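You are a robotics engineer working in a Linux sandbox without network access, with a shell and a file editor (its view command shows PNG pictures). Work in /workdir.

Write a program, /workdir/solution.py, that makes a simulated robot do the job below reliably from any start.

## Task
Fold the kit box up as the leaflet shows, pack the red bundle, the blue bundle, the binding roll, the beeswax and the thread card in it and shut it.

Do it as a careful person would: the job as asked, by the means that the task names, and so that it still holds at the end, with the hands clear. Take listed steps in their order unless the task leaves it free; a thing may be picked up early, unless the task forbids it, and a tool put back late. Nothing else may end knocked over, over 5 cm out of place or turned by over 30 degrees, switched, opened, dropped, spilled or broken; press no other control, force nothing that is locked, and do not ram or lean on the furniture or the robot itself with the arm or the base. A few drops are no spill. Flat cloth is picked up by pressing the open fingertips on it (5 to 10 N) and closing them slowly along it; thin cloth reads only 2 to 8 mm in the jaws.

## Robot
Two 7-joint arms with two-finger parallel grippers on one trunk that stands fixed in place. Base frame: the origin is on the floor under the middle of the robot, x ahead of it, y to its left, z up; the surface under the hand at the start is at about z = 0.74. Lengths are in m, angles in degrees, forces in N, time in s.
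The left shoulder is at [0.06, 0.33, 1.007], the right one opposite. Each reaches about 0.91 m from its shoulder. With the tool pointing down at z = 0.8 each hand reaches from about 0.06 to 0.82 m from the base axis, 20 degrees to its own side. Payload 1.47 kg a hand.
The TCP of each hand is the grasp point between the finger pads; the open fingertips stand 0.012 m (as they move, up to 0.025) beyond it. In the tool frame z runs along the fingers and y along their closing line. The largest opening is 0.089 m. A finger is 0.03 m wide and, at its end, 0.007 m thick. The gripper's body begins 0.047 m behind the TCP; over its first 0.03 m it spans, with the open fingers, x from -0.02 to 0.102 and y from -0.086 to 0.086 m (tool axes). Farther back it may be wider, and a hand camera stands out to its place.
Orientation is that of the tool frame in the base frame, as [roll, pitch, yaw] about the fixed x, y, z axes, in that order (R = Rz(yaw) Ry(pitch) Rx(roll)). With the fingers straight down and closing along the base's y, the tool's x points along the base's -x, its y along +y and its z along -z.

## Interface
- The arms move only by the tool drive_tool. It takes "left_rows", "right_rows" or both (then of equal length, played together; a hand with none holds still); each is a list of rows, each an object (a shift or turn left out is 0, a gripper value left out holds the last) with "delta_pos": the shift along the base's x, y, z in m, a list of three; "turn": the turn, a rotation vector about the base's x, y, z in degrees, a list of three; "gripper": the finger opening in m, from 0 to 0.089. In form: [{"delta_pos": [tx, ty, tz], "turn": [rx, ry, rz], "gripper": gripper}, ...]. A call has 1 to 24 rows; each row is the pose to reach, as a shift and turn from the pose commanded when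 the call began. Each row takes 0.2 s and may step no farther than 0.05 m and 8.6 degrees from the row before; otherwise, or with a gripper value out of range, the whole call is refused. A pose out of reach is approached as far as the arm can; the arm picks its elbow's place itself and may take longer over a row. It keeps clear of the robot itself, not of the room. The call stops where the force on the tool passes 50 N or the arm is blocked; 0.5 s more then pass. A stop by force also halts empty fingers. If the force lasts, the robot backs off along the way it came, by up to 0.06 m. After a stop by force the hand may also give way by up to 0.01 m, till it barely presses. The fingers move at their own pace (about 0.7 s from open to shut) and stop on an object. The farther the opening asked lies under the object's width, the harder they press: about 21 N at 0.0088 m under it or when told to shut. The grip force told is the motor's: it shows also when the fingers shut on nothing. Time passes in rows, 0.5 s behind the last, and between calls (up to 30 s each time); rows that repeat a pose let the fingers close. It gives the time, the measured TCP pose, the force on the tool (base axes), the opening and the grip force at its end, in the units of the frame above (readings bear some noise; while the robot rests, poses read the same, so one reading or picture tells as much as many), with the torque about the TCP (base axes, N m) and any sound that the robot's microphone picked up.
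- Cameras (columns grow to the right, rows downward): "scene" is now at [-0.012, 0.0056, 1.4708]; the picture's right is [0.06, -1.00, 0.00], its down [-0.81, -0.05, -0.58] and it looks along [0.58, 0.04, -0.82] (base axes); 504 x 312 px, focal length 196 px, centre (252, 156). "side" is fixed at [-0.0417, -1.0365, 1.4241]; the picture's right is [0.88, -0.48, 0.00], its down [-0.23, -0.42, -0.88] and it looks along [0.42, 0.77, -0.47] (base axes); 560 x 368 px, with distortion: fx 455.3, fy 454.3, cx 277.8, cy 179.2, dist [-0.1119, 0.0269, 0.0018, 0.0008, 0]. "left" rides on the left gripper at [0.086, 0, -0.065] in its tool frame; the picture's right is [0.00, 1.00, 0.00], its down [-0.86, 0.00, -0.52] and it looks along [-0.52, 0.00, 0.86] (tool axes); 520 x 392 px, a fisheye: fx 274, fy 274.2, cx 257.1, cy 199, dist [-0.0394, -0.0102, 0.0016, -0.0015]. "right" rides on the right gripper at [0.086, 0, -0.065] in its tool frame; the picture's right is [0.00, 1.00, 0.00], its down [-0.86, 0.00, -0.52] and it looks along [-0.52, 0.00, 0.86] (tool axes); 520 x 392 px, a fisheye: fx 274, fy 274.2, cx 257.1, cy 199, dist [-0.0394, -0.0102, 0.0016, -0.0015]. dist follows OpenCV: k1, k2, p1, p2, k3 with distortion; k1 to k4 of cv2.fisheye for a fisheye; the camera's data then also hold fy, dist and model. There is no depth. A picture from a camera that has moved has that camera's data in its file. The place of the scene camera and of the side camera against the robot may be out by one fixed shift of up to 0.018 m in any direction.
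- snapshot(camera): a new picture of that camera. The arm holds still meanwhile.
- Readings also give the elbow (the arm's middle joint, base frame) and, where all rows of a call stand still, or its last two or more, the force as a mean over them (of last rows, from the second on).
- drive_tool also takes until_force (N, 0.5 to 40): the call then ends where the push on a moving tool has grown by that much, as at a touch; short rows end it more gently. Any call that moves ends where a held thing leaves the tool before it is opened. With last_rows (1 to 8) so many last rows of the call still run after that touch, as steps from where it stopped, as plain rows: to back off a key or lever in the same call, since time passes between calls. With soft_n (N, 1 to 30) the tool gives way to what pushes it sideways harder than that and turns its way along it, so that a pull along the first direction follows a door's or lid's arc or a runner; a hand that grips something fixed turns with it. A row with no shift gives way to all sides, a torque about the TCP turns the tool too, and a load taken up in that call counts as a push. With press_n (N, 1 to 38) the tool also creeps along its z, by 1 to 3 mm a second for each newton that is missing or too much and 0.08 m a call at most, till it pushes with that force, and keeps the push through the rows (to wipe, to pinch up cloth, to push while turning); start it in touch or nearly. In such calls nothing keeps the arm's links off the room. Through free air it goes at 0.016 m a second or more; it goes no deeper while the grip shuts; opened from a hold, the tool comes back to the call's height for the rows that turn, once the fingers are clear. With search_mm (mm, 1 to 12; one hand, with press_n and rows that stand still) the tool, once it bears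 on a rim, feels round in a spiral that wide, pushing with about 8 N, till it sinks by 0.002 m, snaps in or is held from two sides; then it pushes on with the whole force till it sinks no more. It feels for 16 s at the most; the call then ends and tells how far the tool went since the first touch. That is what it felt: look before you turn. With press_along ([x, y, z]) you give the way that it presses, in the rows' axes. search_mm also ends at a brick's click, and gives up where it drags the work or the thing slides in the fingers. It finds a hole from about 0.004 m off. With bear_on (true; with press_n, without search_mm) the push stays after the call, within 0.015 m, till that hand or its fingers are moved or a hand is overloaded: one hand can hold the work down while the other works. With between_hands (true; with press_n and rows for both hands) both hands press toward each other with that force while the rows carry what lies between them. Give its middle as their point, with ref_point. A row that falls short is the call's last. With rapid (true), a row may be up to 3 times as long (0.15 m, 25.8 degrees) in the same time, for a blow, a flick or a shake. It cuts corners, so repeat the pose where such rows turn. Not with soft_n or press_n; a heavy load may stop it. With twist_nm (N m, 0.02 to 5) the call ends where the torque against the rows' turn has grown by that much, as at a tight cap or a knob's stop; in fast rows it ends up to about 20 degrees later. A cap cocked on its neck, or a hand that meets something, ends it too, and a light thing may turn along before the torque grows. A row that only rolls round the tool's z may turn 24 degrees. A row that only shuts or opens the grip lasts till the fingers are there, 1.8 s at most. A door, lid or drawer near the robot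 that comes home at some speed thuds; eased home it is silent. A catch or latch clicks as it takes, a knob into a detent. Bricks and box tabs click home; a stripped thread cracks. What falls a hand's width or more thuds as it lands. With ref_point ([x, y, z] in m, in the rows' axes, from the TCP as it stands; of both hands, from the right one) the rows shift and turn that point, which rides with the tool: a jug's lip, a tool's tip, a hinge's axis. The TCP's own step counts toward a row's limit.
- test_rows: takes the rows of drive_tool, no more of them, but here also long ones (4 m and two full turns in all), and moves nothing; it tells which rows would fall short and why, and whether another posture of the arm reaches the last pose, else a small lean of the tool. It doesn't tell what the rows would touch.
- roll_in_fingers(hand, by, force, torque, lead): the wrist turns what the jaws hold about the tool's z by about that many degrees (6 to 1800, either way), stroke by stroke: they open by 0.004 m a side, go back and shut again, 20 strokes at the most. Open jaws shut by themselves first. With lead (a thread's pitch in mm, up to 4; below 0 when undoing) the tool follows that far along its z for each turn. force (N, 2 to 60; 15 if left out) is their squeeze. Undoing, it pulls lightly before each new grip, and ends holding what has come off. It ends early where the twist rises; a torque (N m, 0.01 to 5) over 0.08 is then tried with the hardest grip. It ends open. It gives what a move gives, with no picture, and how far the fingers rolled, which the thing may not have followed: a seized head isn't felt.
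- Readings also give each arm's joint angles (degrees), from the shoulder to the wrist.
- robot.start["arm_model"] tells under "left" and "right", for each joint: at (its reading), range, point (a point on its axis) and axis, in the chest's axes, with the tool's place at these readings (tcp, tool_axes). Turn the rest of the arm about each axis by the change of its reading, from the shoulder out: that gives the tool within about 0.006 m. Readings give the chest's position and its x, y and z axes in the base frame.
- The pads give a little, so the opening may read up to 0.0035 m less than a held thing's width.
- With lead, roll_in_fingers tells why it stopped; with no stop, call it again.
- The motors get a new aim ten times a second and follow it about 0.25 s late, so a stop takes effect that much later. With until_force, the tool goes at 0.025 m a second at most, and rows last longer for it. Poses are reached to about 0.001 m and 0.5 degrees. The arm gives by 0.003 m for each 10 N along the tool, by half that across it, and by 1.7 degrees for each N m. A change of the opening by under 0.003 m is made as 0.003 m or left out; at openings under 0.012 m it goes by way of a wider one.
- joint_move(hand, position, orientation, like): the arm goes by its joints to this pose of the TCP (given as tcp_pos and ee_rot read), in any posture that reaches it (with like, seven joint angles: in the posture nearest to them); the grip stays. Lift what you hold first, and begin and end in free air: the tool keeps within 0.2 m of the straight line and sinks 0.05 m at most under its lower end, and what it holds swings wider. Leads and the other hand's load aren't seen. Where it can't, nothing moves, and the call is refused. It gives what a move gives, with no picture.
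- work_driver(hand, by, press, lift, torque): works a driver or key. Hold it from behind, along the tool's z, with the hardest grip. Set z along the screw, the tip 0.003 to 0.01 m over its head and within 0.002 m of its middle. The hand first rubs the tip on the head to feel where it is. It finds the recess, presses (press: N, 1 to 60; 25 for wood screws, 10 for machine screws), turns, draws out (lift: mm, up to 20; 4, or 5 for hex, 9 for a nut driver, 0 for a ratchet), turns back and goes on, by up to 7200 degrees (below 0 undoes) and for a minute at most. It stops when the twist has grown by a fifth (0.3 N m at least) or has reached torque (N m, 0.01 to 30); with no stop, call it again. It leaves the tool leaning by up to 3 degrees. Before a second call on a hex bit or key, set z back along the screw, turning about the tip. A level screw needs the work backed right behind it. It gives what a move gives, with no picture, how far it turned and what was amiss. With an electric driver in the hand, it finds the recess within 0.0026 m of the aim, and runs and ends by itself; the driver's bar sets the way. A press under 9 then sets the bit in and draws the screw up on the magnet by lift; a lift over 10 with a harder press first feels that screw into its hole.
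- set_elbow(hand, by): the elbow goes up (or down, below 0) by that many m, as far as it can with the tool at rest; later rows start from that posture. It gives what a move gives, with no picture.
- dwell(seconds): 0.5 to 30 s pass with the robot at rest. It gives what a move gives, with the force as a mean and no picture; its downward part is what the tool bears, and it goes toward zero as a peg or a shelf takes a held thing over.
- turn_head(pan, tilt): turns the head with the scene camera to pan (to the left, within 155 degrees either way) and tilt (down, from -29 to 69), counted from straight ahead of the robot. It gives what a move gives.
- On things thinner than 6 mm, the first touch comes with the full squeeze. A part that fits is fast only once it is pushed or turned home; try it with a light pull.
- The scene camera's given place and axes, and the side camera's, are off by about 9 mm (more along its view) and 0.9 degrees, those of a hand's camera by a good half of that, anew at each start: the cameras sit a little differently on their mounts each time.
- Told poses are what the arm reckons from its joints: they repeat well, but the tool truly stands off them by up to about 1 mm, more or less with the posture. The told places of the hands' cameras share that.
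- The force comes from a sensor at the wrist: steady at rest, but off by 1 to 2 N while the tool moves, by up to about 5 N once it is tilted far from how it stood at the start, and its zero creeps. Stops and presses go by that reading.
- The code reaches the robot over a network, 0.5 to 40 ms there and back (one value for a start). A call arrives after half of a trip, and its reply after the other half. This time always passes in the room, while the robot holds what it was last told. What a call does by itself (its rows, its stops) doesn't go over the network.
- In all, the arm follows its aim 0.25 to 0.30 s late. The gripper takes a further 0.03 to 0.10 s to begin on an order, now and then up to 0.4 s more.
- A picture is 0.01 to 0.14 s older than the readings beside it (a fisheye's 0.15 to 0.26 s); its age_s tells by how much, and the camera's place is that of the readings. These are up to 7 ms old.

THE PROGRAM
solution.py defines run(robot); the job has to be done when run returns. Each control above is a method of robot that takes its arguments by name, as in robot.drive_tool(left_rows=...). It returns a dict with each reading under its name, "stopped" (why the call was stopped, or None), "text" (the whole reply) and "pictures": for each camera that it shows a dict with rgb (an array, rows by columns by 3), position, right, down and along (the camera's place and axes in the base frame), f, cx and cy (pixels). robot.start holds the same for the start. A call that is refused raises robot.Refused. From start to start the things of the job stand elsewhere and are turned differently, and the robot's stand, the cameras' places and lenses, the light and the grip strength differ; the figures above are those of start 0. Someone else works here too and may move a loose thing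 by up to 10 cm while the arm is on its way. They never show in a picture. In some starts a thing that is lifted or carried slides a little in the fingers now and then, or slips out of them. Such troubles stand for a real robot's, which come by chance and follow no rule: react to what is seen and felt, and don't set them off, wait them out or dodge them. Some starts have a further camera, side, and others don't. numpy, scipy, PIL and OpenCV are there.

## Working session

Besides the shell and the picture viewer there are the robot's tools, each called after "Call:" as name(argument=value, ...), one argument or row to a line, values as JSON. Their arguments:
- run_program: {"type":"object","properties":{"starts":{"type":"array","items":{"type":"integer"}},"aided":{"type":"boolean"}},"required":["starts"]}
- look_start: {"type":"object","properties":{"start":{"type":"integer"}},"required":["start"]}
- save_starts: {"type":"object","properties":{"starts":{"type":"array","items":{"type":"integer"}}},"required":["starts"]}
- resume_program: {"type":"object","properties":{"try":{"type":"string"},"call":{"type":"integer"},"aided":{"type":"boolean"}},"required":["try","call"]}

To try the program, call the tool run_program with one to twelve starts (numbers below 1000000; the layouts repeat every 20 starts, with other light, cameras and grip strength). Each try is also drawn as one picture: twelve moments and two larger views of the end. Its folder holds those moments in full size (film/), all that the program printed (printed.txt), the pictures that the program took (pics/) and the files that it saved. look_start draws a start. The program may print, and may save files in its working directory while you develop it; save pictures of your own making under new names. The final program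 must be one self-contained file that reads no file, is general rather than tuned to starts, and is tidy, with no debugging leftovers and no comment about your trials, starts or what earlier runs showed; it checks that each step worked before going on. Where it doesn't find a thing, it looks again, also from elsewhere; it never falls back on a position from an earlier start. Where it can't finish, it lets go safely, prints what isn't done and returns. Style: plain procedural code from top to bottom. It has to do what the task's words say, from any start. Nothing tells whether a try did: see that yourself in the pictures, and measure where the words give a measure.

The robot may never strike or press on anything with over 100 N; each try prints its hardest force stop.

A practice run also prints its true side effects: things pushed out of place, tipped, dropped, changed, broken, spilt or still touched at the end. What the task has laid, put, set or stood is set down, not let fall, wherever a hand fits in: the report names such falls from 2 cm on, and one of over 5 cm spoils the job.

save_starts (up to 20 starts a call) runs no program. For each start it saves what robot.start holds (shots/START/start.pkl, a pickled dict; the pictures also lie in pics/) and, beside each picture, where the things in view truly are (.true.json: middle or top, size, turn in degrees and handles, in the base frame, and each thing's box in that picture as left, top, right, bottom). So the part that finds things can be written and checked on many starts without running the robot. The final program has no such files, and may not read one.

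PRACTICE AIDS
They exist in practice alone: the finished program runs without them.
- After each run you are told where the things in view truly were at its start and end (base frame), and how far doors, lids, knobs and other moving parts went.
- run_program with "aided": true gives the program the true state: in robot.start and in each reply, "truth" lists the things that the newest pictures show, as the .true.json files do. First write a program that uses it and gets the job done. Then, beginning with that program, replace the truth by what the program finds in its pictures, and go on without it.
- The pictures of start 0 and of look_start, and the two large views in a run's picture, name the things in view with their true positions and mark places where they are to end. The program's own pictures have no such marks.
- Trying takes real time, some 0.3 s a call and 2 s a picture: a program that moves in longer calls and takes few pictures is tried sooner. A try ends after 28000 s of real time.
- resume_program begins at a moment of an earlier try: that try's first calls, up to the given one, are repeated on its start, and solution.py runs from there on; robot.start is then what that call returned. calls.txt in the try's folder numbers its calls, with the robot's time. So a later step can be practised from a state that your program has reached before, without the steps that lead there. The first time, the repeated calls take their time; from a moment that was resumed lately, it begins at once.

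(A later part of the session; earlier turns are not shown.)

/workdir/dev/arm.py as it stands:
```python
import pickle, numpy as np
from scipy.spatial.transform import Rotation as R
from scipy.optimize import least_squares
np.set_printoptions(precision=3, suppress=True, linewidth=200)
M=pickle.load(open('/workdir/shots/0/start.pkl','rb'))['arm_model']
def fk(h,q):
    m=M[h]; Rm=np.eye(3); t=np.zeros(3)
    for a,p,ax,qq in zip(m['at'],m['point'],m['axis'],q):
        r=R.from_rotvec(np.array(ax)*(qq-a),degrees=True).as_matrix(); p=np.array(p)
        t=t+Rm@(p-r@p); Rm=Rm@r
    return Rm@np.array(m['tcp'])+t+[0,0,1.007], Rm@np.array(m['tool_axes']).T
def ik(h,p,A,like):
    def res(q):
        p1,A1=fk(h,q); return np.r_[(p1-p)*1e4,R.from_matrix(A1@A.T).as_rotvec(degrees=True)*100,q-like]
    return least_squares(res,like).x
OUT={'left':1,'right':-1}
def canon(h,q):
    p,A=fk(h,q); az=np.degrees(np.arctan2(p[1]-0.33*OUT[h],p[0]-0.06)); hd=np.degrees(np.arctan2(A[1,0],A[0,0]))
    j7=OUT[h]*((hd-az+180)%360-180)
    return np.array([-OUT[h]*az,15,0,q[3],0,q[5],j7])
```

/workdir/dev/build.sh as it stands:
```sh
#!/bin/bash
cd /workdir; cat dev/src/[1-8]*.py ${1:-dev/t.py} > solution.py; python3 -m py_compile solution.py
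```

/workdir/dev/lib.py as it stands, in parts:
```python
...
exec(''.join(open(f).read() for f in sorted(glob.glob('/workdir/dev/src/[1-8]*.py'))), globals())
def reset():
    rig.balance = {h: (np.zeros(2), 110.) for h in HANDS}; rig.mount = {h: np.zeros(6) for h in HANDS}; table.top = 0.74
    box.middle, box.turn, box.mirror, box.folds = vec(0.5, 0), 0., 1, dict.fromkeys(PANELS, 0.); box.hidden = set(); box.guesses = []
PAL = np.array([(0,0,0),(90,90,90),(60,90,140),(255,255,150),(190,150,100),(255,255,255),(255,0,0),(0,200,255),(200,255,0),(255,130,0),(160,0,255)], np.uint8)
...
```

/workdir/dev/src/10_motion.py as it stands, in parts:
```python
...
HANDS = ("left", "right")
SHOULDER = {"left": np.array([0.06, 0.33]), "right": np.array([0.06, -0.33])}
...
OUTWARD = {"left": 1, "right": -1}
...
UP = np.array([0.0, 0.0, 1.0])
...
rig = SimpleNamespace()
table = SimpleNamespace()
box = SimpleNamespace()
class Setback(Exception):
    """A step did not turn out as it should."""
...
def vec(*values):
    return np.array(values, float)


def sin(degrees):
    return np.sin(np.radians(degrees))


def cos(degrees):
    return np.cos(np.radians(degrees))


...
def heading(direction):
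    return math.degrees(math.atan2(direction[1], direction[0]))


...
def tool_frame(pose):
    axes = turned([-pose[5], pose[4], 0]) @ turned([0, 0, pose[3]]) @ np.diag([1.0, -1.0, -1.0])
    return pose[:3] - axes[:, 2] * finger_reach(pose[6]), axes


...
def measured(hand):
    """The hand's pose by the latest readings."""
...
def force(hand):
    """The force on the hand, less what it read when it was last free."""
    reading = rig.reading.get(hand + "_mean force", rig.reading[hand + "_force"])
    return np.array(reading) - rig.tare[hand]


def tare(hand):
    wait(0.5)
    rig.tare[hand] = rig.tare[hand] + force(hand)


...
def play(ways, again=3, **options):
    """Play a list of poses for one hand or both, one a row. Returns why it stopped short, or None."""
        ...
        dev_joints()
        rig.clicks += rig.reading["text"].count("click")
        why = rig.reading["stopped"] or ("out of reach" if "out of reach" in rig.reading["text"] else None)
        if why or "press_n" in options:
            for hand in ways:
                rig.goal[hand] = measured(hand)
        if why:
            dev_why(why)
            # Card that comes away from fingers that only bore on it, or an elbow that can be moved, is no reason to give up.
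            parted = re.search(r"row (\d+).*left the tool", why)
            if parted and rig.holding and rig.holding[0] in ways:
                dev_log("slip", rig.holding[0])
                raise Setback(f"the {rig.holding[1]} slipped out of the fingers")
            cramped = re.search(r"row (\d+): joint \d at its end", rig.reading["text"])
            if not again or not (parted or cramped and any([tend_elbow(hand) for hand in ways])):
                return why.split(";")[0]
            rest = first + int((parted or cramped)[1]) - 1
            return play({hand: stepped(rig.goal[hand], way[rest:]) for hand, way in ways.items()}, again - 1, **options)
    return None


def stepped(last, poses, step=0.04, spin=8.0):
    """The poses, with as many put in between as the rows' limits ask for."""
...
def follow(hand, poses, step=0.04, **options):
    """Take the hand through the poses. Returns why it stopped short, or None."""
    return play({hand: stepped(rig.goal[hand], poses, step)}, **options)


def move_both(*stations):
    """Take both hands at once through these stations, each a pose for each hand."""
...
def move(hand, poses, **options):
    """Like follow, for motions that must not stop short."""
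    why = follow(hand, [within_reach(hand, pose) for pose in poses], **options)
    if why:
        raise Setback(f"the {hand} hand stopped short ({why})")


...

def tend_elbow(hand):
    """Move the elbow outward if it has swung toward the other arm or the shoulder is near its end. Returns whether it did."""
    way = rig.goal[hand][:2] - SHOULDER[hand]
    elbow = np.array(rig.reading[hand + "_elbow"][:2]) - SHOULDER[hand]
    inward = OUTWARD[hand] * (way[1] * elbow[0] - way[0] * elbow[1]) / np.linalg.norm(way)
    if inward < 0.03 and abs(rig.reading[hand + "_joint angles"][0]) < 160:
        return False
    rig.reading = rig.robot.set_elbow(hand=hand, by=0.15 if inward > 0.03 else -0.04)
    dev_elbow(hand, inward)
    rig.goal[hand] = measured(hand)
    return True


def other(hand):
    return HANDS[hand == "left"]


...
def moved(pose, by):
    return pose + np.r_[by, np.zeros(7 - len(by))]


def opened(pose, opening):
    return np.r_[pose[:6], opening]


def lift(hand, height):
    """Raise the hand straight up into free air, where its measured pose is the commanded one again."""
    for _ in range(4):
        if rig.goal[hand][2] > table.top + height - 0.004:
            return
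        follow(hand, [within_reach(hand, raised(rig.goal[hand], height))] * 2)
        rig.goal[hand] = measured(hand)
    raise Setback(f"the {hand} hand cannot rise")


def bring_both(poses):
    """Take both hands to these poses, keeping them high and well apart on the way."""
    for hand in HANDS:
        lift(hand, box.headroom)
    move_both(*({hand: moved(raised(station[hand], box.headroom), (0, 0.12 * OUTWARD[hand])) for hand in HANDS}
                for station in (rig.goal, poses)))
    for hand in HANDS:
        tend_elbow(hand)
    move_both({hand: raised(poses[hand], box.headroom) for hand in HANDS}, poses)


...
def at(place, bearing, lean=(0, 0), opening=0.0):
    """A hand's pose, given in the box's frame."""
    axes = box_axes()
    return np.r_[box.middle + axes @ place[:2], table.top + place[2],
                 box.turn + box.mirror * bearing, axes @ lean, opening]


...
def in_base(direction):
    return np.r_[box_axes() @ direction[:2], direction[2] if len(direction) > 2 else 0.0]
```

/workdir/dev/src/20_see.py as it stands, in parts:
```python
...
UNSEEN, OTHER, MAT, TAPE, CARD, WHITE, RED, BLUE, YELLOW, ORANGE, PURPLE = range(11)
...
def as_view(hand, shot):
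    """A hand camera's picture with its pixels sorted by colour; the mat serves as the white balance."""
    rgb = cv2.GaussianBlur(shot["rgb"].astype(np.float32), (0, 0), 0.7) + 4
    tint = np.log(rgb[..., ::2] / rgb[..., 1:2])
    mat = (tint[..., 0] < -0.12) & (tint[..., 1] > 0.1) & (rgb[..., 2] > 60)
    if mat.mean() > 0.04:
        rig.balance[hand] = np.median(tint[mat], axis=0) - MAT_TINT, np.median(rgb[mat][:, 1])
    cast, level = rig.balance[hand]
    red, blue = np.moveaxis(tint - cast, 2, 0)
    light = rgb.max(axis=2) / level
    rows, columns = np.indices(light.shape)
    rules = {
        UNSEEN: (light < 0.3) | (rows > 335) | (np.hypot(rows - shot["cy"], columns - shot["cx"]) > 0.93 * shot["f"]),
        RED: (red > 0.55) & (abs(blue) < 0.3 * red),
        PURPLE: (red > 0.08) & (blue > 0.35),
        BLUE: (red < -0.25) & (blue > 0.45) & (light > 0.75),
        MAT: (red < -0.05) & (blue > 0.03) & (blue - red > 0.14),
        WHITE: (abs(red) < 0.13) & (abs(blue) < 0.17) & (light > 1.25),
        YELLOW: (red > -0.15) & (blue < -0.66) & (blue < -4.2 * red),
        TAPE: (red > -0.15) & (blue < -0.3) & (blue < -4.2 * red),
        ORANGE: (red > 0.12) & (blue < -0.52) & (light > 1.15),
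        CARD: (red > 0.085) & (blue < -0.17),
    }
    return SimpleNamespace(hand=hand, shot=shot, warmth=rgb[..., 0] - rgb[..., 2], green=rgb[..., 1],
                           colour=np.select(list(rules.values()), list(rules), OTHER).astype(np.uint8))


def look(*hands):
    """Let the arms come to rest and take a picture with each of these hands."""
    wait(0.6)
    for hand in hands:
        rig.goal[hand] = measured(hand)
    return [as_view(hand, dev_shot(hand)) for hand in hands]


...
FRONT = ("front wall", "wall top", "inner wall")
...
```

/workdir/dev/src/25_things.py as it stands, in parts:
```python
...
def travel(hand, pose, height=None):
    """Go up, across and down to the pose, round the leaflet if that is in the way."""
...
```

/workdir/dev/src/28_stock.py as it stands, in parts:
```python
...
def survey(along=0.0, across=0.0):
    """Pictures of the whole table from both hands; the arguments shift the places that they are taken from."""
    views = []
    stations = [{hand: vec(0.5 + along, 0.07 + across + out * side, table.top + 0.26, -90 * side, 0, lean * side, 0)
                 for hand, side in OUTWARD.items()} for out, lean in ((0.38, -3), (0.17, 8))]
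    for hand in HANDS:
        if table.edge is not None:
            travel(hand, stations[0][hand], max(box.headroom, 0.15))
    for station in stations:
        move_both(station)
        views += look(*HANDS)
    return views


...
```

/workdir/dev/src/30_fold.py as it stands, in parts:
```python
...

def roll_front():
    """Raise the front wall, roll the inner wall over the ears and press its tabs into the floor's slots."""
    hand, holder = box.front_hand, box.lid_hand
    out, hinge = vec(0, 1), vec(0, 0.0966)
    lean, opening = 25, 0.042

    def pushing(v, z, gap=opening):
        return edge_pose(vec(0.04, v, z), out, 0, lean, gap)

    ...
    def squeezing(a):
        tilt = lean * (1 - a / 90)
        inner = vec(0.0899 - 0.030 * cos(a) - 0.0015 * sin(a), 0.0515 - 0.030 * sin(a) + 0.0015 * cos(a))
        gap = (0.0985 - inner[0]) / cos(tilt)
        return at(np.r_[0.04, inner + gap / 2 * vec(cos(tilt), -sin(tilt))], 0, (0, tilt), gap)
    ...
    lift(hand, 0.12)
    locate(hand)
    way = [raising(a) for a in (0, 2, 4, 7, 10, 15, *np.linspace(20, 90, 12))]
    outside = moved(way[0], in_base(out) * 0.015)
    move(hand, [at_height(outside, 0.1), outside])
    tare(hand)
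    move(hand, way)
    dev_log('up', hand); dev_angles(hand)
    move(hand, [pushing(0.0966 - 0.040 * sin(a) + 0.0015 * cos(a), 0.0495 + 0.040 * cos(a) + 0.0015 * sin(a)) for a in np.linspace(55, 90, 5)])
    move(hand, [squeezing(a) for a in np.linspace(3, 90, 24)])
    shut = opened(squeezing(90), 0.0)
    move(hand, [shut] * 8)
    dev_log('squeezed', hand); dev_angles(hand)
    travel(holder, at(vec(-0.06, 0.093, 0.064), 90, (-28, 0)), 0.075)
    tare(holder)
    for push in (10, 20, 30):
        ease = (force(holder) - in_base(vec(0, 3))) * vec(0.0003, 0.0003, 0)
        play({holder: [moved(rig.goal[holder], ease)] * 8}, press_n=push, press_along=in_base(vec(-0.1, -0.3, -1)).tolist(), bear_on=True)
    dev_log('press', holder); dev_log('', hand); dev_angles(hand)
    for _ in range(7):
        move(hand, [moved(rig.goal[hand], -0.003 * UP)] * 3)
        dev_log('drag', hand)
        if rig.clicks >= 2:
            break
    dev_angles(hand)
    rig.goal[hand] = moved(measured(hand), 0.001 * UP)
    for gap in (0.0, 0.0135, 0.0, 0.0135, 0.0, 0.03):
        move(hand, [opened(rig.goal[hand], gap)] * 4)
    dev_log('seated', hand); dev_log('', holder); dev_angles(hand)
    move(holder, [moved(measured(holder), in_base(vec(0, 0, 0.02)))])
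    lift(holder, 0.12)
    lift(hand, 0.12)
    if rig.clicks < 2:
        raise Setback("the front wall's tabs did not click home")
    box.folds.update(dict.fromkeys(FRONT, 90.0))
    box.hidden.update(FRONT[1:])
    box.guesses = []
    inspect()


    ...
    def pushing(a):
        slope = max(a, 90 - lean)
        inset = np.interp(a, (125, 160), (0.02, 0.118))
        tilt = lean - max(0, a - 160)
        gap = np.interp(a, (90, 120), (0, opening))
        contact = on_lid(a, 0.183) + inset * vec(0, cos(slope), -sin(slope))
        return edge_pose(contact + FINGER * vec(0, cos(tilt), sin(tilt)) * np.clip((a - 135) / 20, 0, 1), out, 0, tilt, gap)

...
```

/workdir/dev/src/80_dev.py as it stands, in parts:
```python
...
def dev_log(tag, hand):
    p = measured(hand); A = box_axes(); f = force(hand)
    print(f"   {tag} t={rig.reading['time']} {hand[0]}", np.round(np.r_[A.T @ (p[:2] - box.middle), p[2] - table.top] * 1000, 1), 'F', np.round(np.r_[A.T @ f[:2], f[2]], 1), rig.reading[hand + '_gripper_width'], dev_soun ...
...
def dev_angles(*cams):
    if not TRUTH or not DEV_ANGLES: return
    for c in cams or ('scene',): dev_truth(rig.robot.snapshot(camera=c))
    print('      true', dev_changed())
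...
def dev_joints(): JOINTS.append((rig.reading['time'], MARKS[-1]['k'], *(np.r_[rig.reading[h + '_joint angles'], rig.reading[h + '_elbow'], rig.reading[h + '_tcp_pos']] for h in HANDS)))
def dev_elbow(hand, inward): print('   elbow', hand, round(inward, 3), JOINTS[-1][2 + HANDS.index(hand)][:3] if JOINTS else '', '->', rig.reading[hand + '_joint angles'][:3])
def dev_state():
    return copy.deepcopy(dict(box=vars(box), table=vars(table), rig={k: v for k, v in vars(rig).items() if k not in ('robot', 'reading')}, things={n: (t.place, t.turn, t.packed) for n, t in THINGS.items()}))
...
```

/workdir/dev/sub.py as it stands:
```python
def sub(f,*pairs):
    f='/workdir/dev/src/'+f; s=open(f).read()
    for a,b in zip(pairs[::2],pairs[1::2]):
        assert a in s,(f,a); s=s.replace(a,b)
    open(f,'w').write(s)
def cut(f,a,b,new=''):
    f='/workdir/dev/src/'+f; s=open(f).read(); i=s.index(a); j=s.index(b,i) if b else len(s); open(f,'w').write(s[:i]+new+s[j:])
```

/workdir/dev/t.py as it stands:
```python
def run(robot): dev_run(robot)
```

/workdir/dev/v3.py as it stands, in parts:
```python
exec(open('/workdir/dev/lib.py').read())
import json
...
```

View /workdir/pics/v.png

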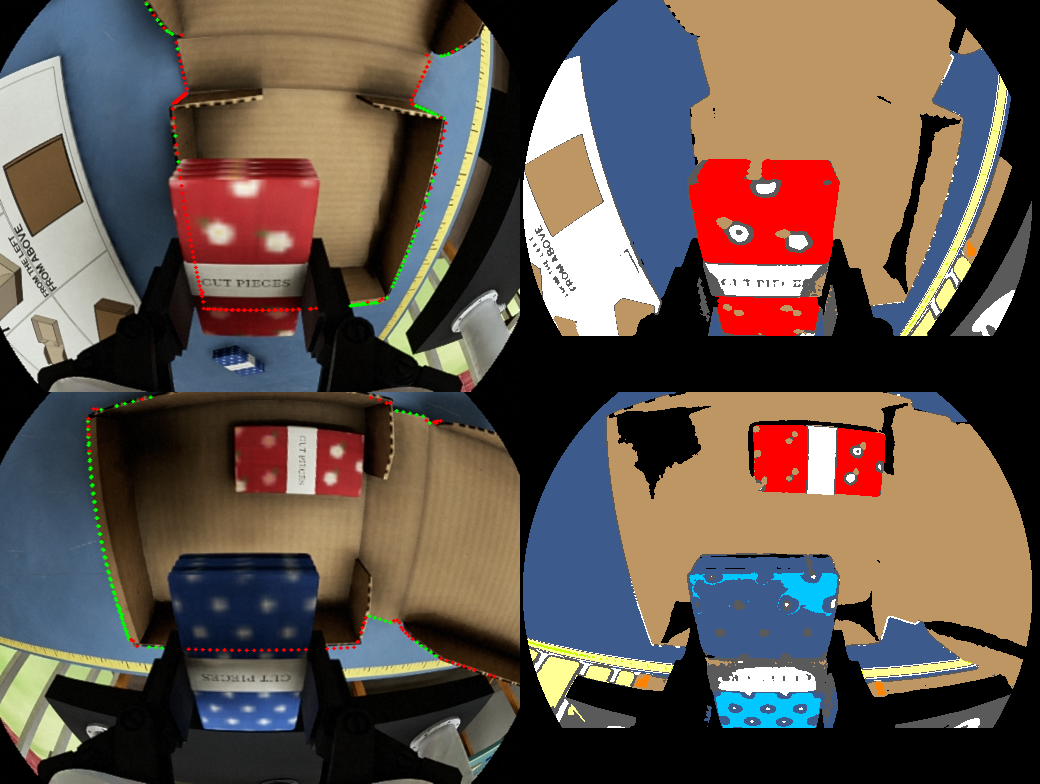

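```bash
cd /workdir && python3 - <<'E'
exec(open('dev/sub.py').read())
cut('10_motion.py','def tend_elbow(hand):','def other(hand):','''def square_up(hand):
    """In free air, bring the elbow back over the line from the shoulder to the hand if it has swung away from there."""
    joints = rig.reading[hand + "_joint angles"]
    if abs(joints[2]) < 30:
        return
    if abs(joints[2]) > 50:
        lift(hand, box.headroom + 0.05)
    outward = heading(rig.goal[hand][:2] - SHOULDER[hand])
    upright = vec(-OUTWARD[hand] * outward, 15, 0, joints[3], 0, joints[5], OUTWARD[hand] * (rig.goal[hand][3] - outward))
    tcp, axes = tool_frame(rig.goal[hand])
    try:
        rig.reading = rig.robot.joint_move(hand=hand, position=tcp.tolist(), like=upright.tolist(),
                                           orientation=Rotation.from_matrix(axes).as_euler("xyz", degrees=True).tolist())
    except rig.robot.Refused as refusal:
        dev_refused(refusal)
        return
    dev_elbow(hand, joints)
    rig.goal[hand] = measured(hand)


''')
cut('10_motion.py','            # Card that comes away from','    return None\n\n\ndef stepped','''            parted = re.search(r"row (\\d+).*left the tool", why)
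            if parted and rig.holding and rig.holding[0] in ways:
                dev_log("slip", rig.holding[0])
                raise Setback(f"the {rig.holding[1]} slipped out of the fingers")
            if not parted or not again:
                return why.split(";")[0]
            # Card that comes away from fingers that only bore on it is no reason to stop.
            rest = first + int(parted[1]) - 1
            return play({hand: stepped(rig.goal[hand], way[rest:]) for hand, way in ways.items()}, again - 1, **options)
''')
sub('10_motion.py','''    for hand in HANDS:
        tend_elbow(hand)
''','''    for hand in HANDS:
        square_up(hand)
''')
sub('25_things.py','''    lift(hand, height)
    here, there =''','''    lift(hand, height)
    square_up(hand)
    here, there =''','    tend_elbow(hand)\n','    square_up(hand)\n')
sub('20_see.py','''    rules = {
        UNSEEN: (light < 0.3) | (rows > 335) |''','''    held = (rows > 135) & (abs(columns - shot["cx"]) < 95) & bool(rig.holding)
    rules = {
        UNSEEN: (light < 0.3) | (rows > 335) | held |''')
sub('28_stock.py','''        move_both(station)
        views += look(*HANDS)''','''        move_both(station)
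        views += look(*HANDS)
        for hand in HANDS:
            square_up(hand)''')
cut('80_dev.py','def dev_elbow','def dev_state','''def dev_elbow(hand, before):
    p = measured(hand) - rig.goal[hand]
    if abs(before[2]) > 50 or abs(rig.reading[hand + '_joint angles'][2]) > 20 or np.linalg.norm(p[:3]) > 0.003 or rig.reading['stopped']: print('   elbow', rig.reading['time'], hand, np.round(before[:3]), '->', np.round(rig.reading[hand + '_joint angles'][:3]), np.round(p[:3] * 1000, 1), rig.reading['stopped'] or '')
def dev_refused(r): print('   !! refused', rig.reading['time'], str(r)[:200])
''')
s=open('dev/lib.py').read().replace('def reset():\n','def reset():\n    rig.holding = None\n'); open('dev/lib.py','w').write(s)
cut('30_fold.py','''    move(hand, [pushing(0.0966 - 0.040''','''    box.folds.update(dict.fromkeys(FRONT, 90.0))''','''    try:
        move(hand, [pushing(0.0966 - 0.040 * sin(a) + 0.0015 * cos(a), 0.0495 + 0.040 * cos(a) + 0.0015 * sin(a)) for a in np.linspace(55, 90, 5)])
        move(hand, [squeezing(a) for a in np.linspace(3, 90, 24)])
        move(hand, [opened(squeezing(90), 0.0)] * 8)
        dev_log('squeezed', hand); dev_angles(hand)
        press_tabs_home()
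    finally:
        follow(hand, [opened(measured(hand), 0.03 if rig.clicks >= 2 else 0.08)] * 5)
    dev_log('seated', hand); dev_log('', holder); dev_angles(hand)
    move(holder, [moved(measured(holder), 0.02 * UP)])
    lift(holder, 0.12)
    lift(hand, 0.12)
''')
sub('30_fold.py','def roll_front():','''def press_tabs_home():
    """With the rolled wall pinched, press on its top with the other hand and draw it down until both tabs click."""
    hand, presser = box.front_hand, box.lid_hand
    travel(presser, at(vec(-0.06, 0.093, 0.064), 90, (-28, 0)), 0.075)
    tare(presser)
    for push in (10, 20, 30):
        ease = (force(presser) - in_base(vec(0, 3))) * vec(0.0003, 0.0003, 0)
        play({presser: [moved(rig.goal[presser], ease)] * 8}, press_n=push, press_along=in_base(vec(-0.1, -0.3, -1)).tolist(), bear_on=True)
    dev_log('press', presser); dev_log('', hand); dev_angles(hand)
    for _ in range(7):
        move(hand, [moved(rig.goal[hand], -0.003 * UP)] * 3)
        dev_log('drag', hand)
        if rig.clicks >= 2:
            break
    dev_angles(hand)
    rig.goal[hand] = moved(measured(hand), 0.001 * UP)
    for gap in (0.0, 0.0135, 0.0, 0.0135, 0.0):
        move(hand, [opened(rig.goal[hand], gap)] * 4)
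    if rig.clicks < 2:
        raise Setback("the front wall's tabs did not click home")


def roll_front():''')
E
dev/build.sh && grep -n "tend_elbow" solution.py
```

```text
(no output)
```

```bash
cd /workdir && python3 - <<'E'
exec(open('dev/sub.py').read())
sub('10_motion.py','''    if abs(joints[2]) > 50:
        lift(hand, box.headroom + 0.05)
''','''    lift(hand, np.clip(rig.goal[hand][2] - table.top + 0.05 * (abs(joints[2]) > 50), 0.12, 0.28))
''')
E
dev/build.sh; nproc
```

```text
2
```

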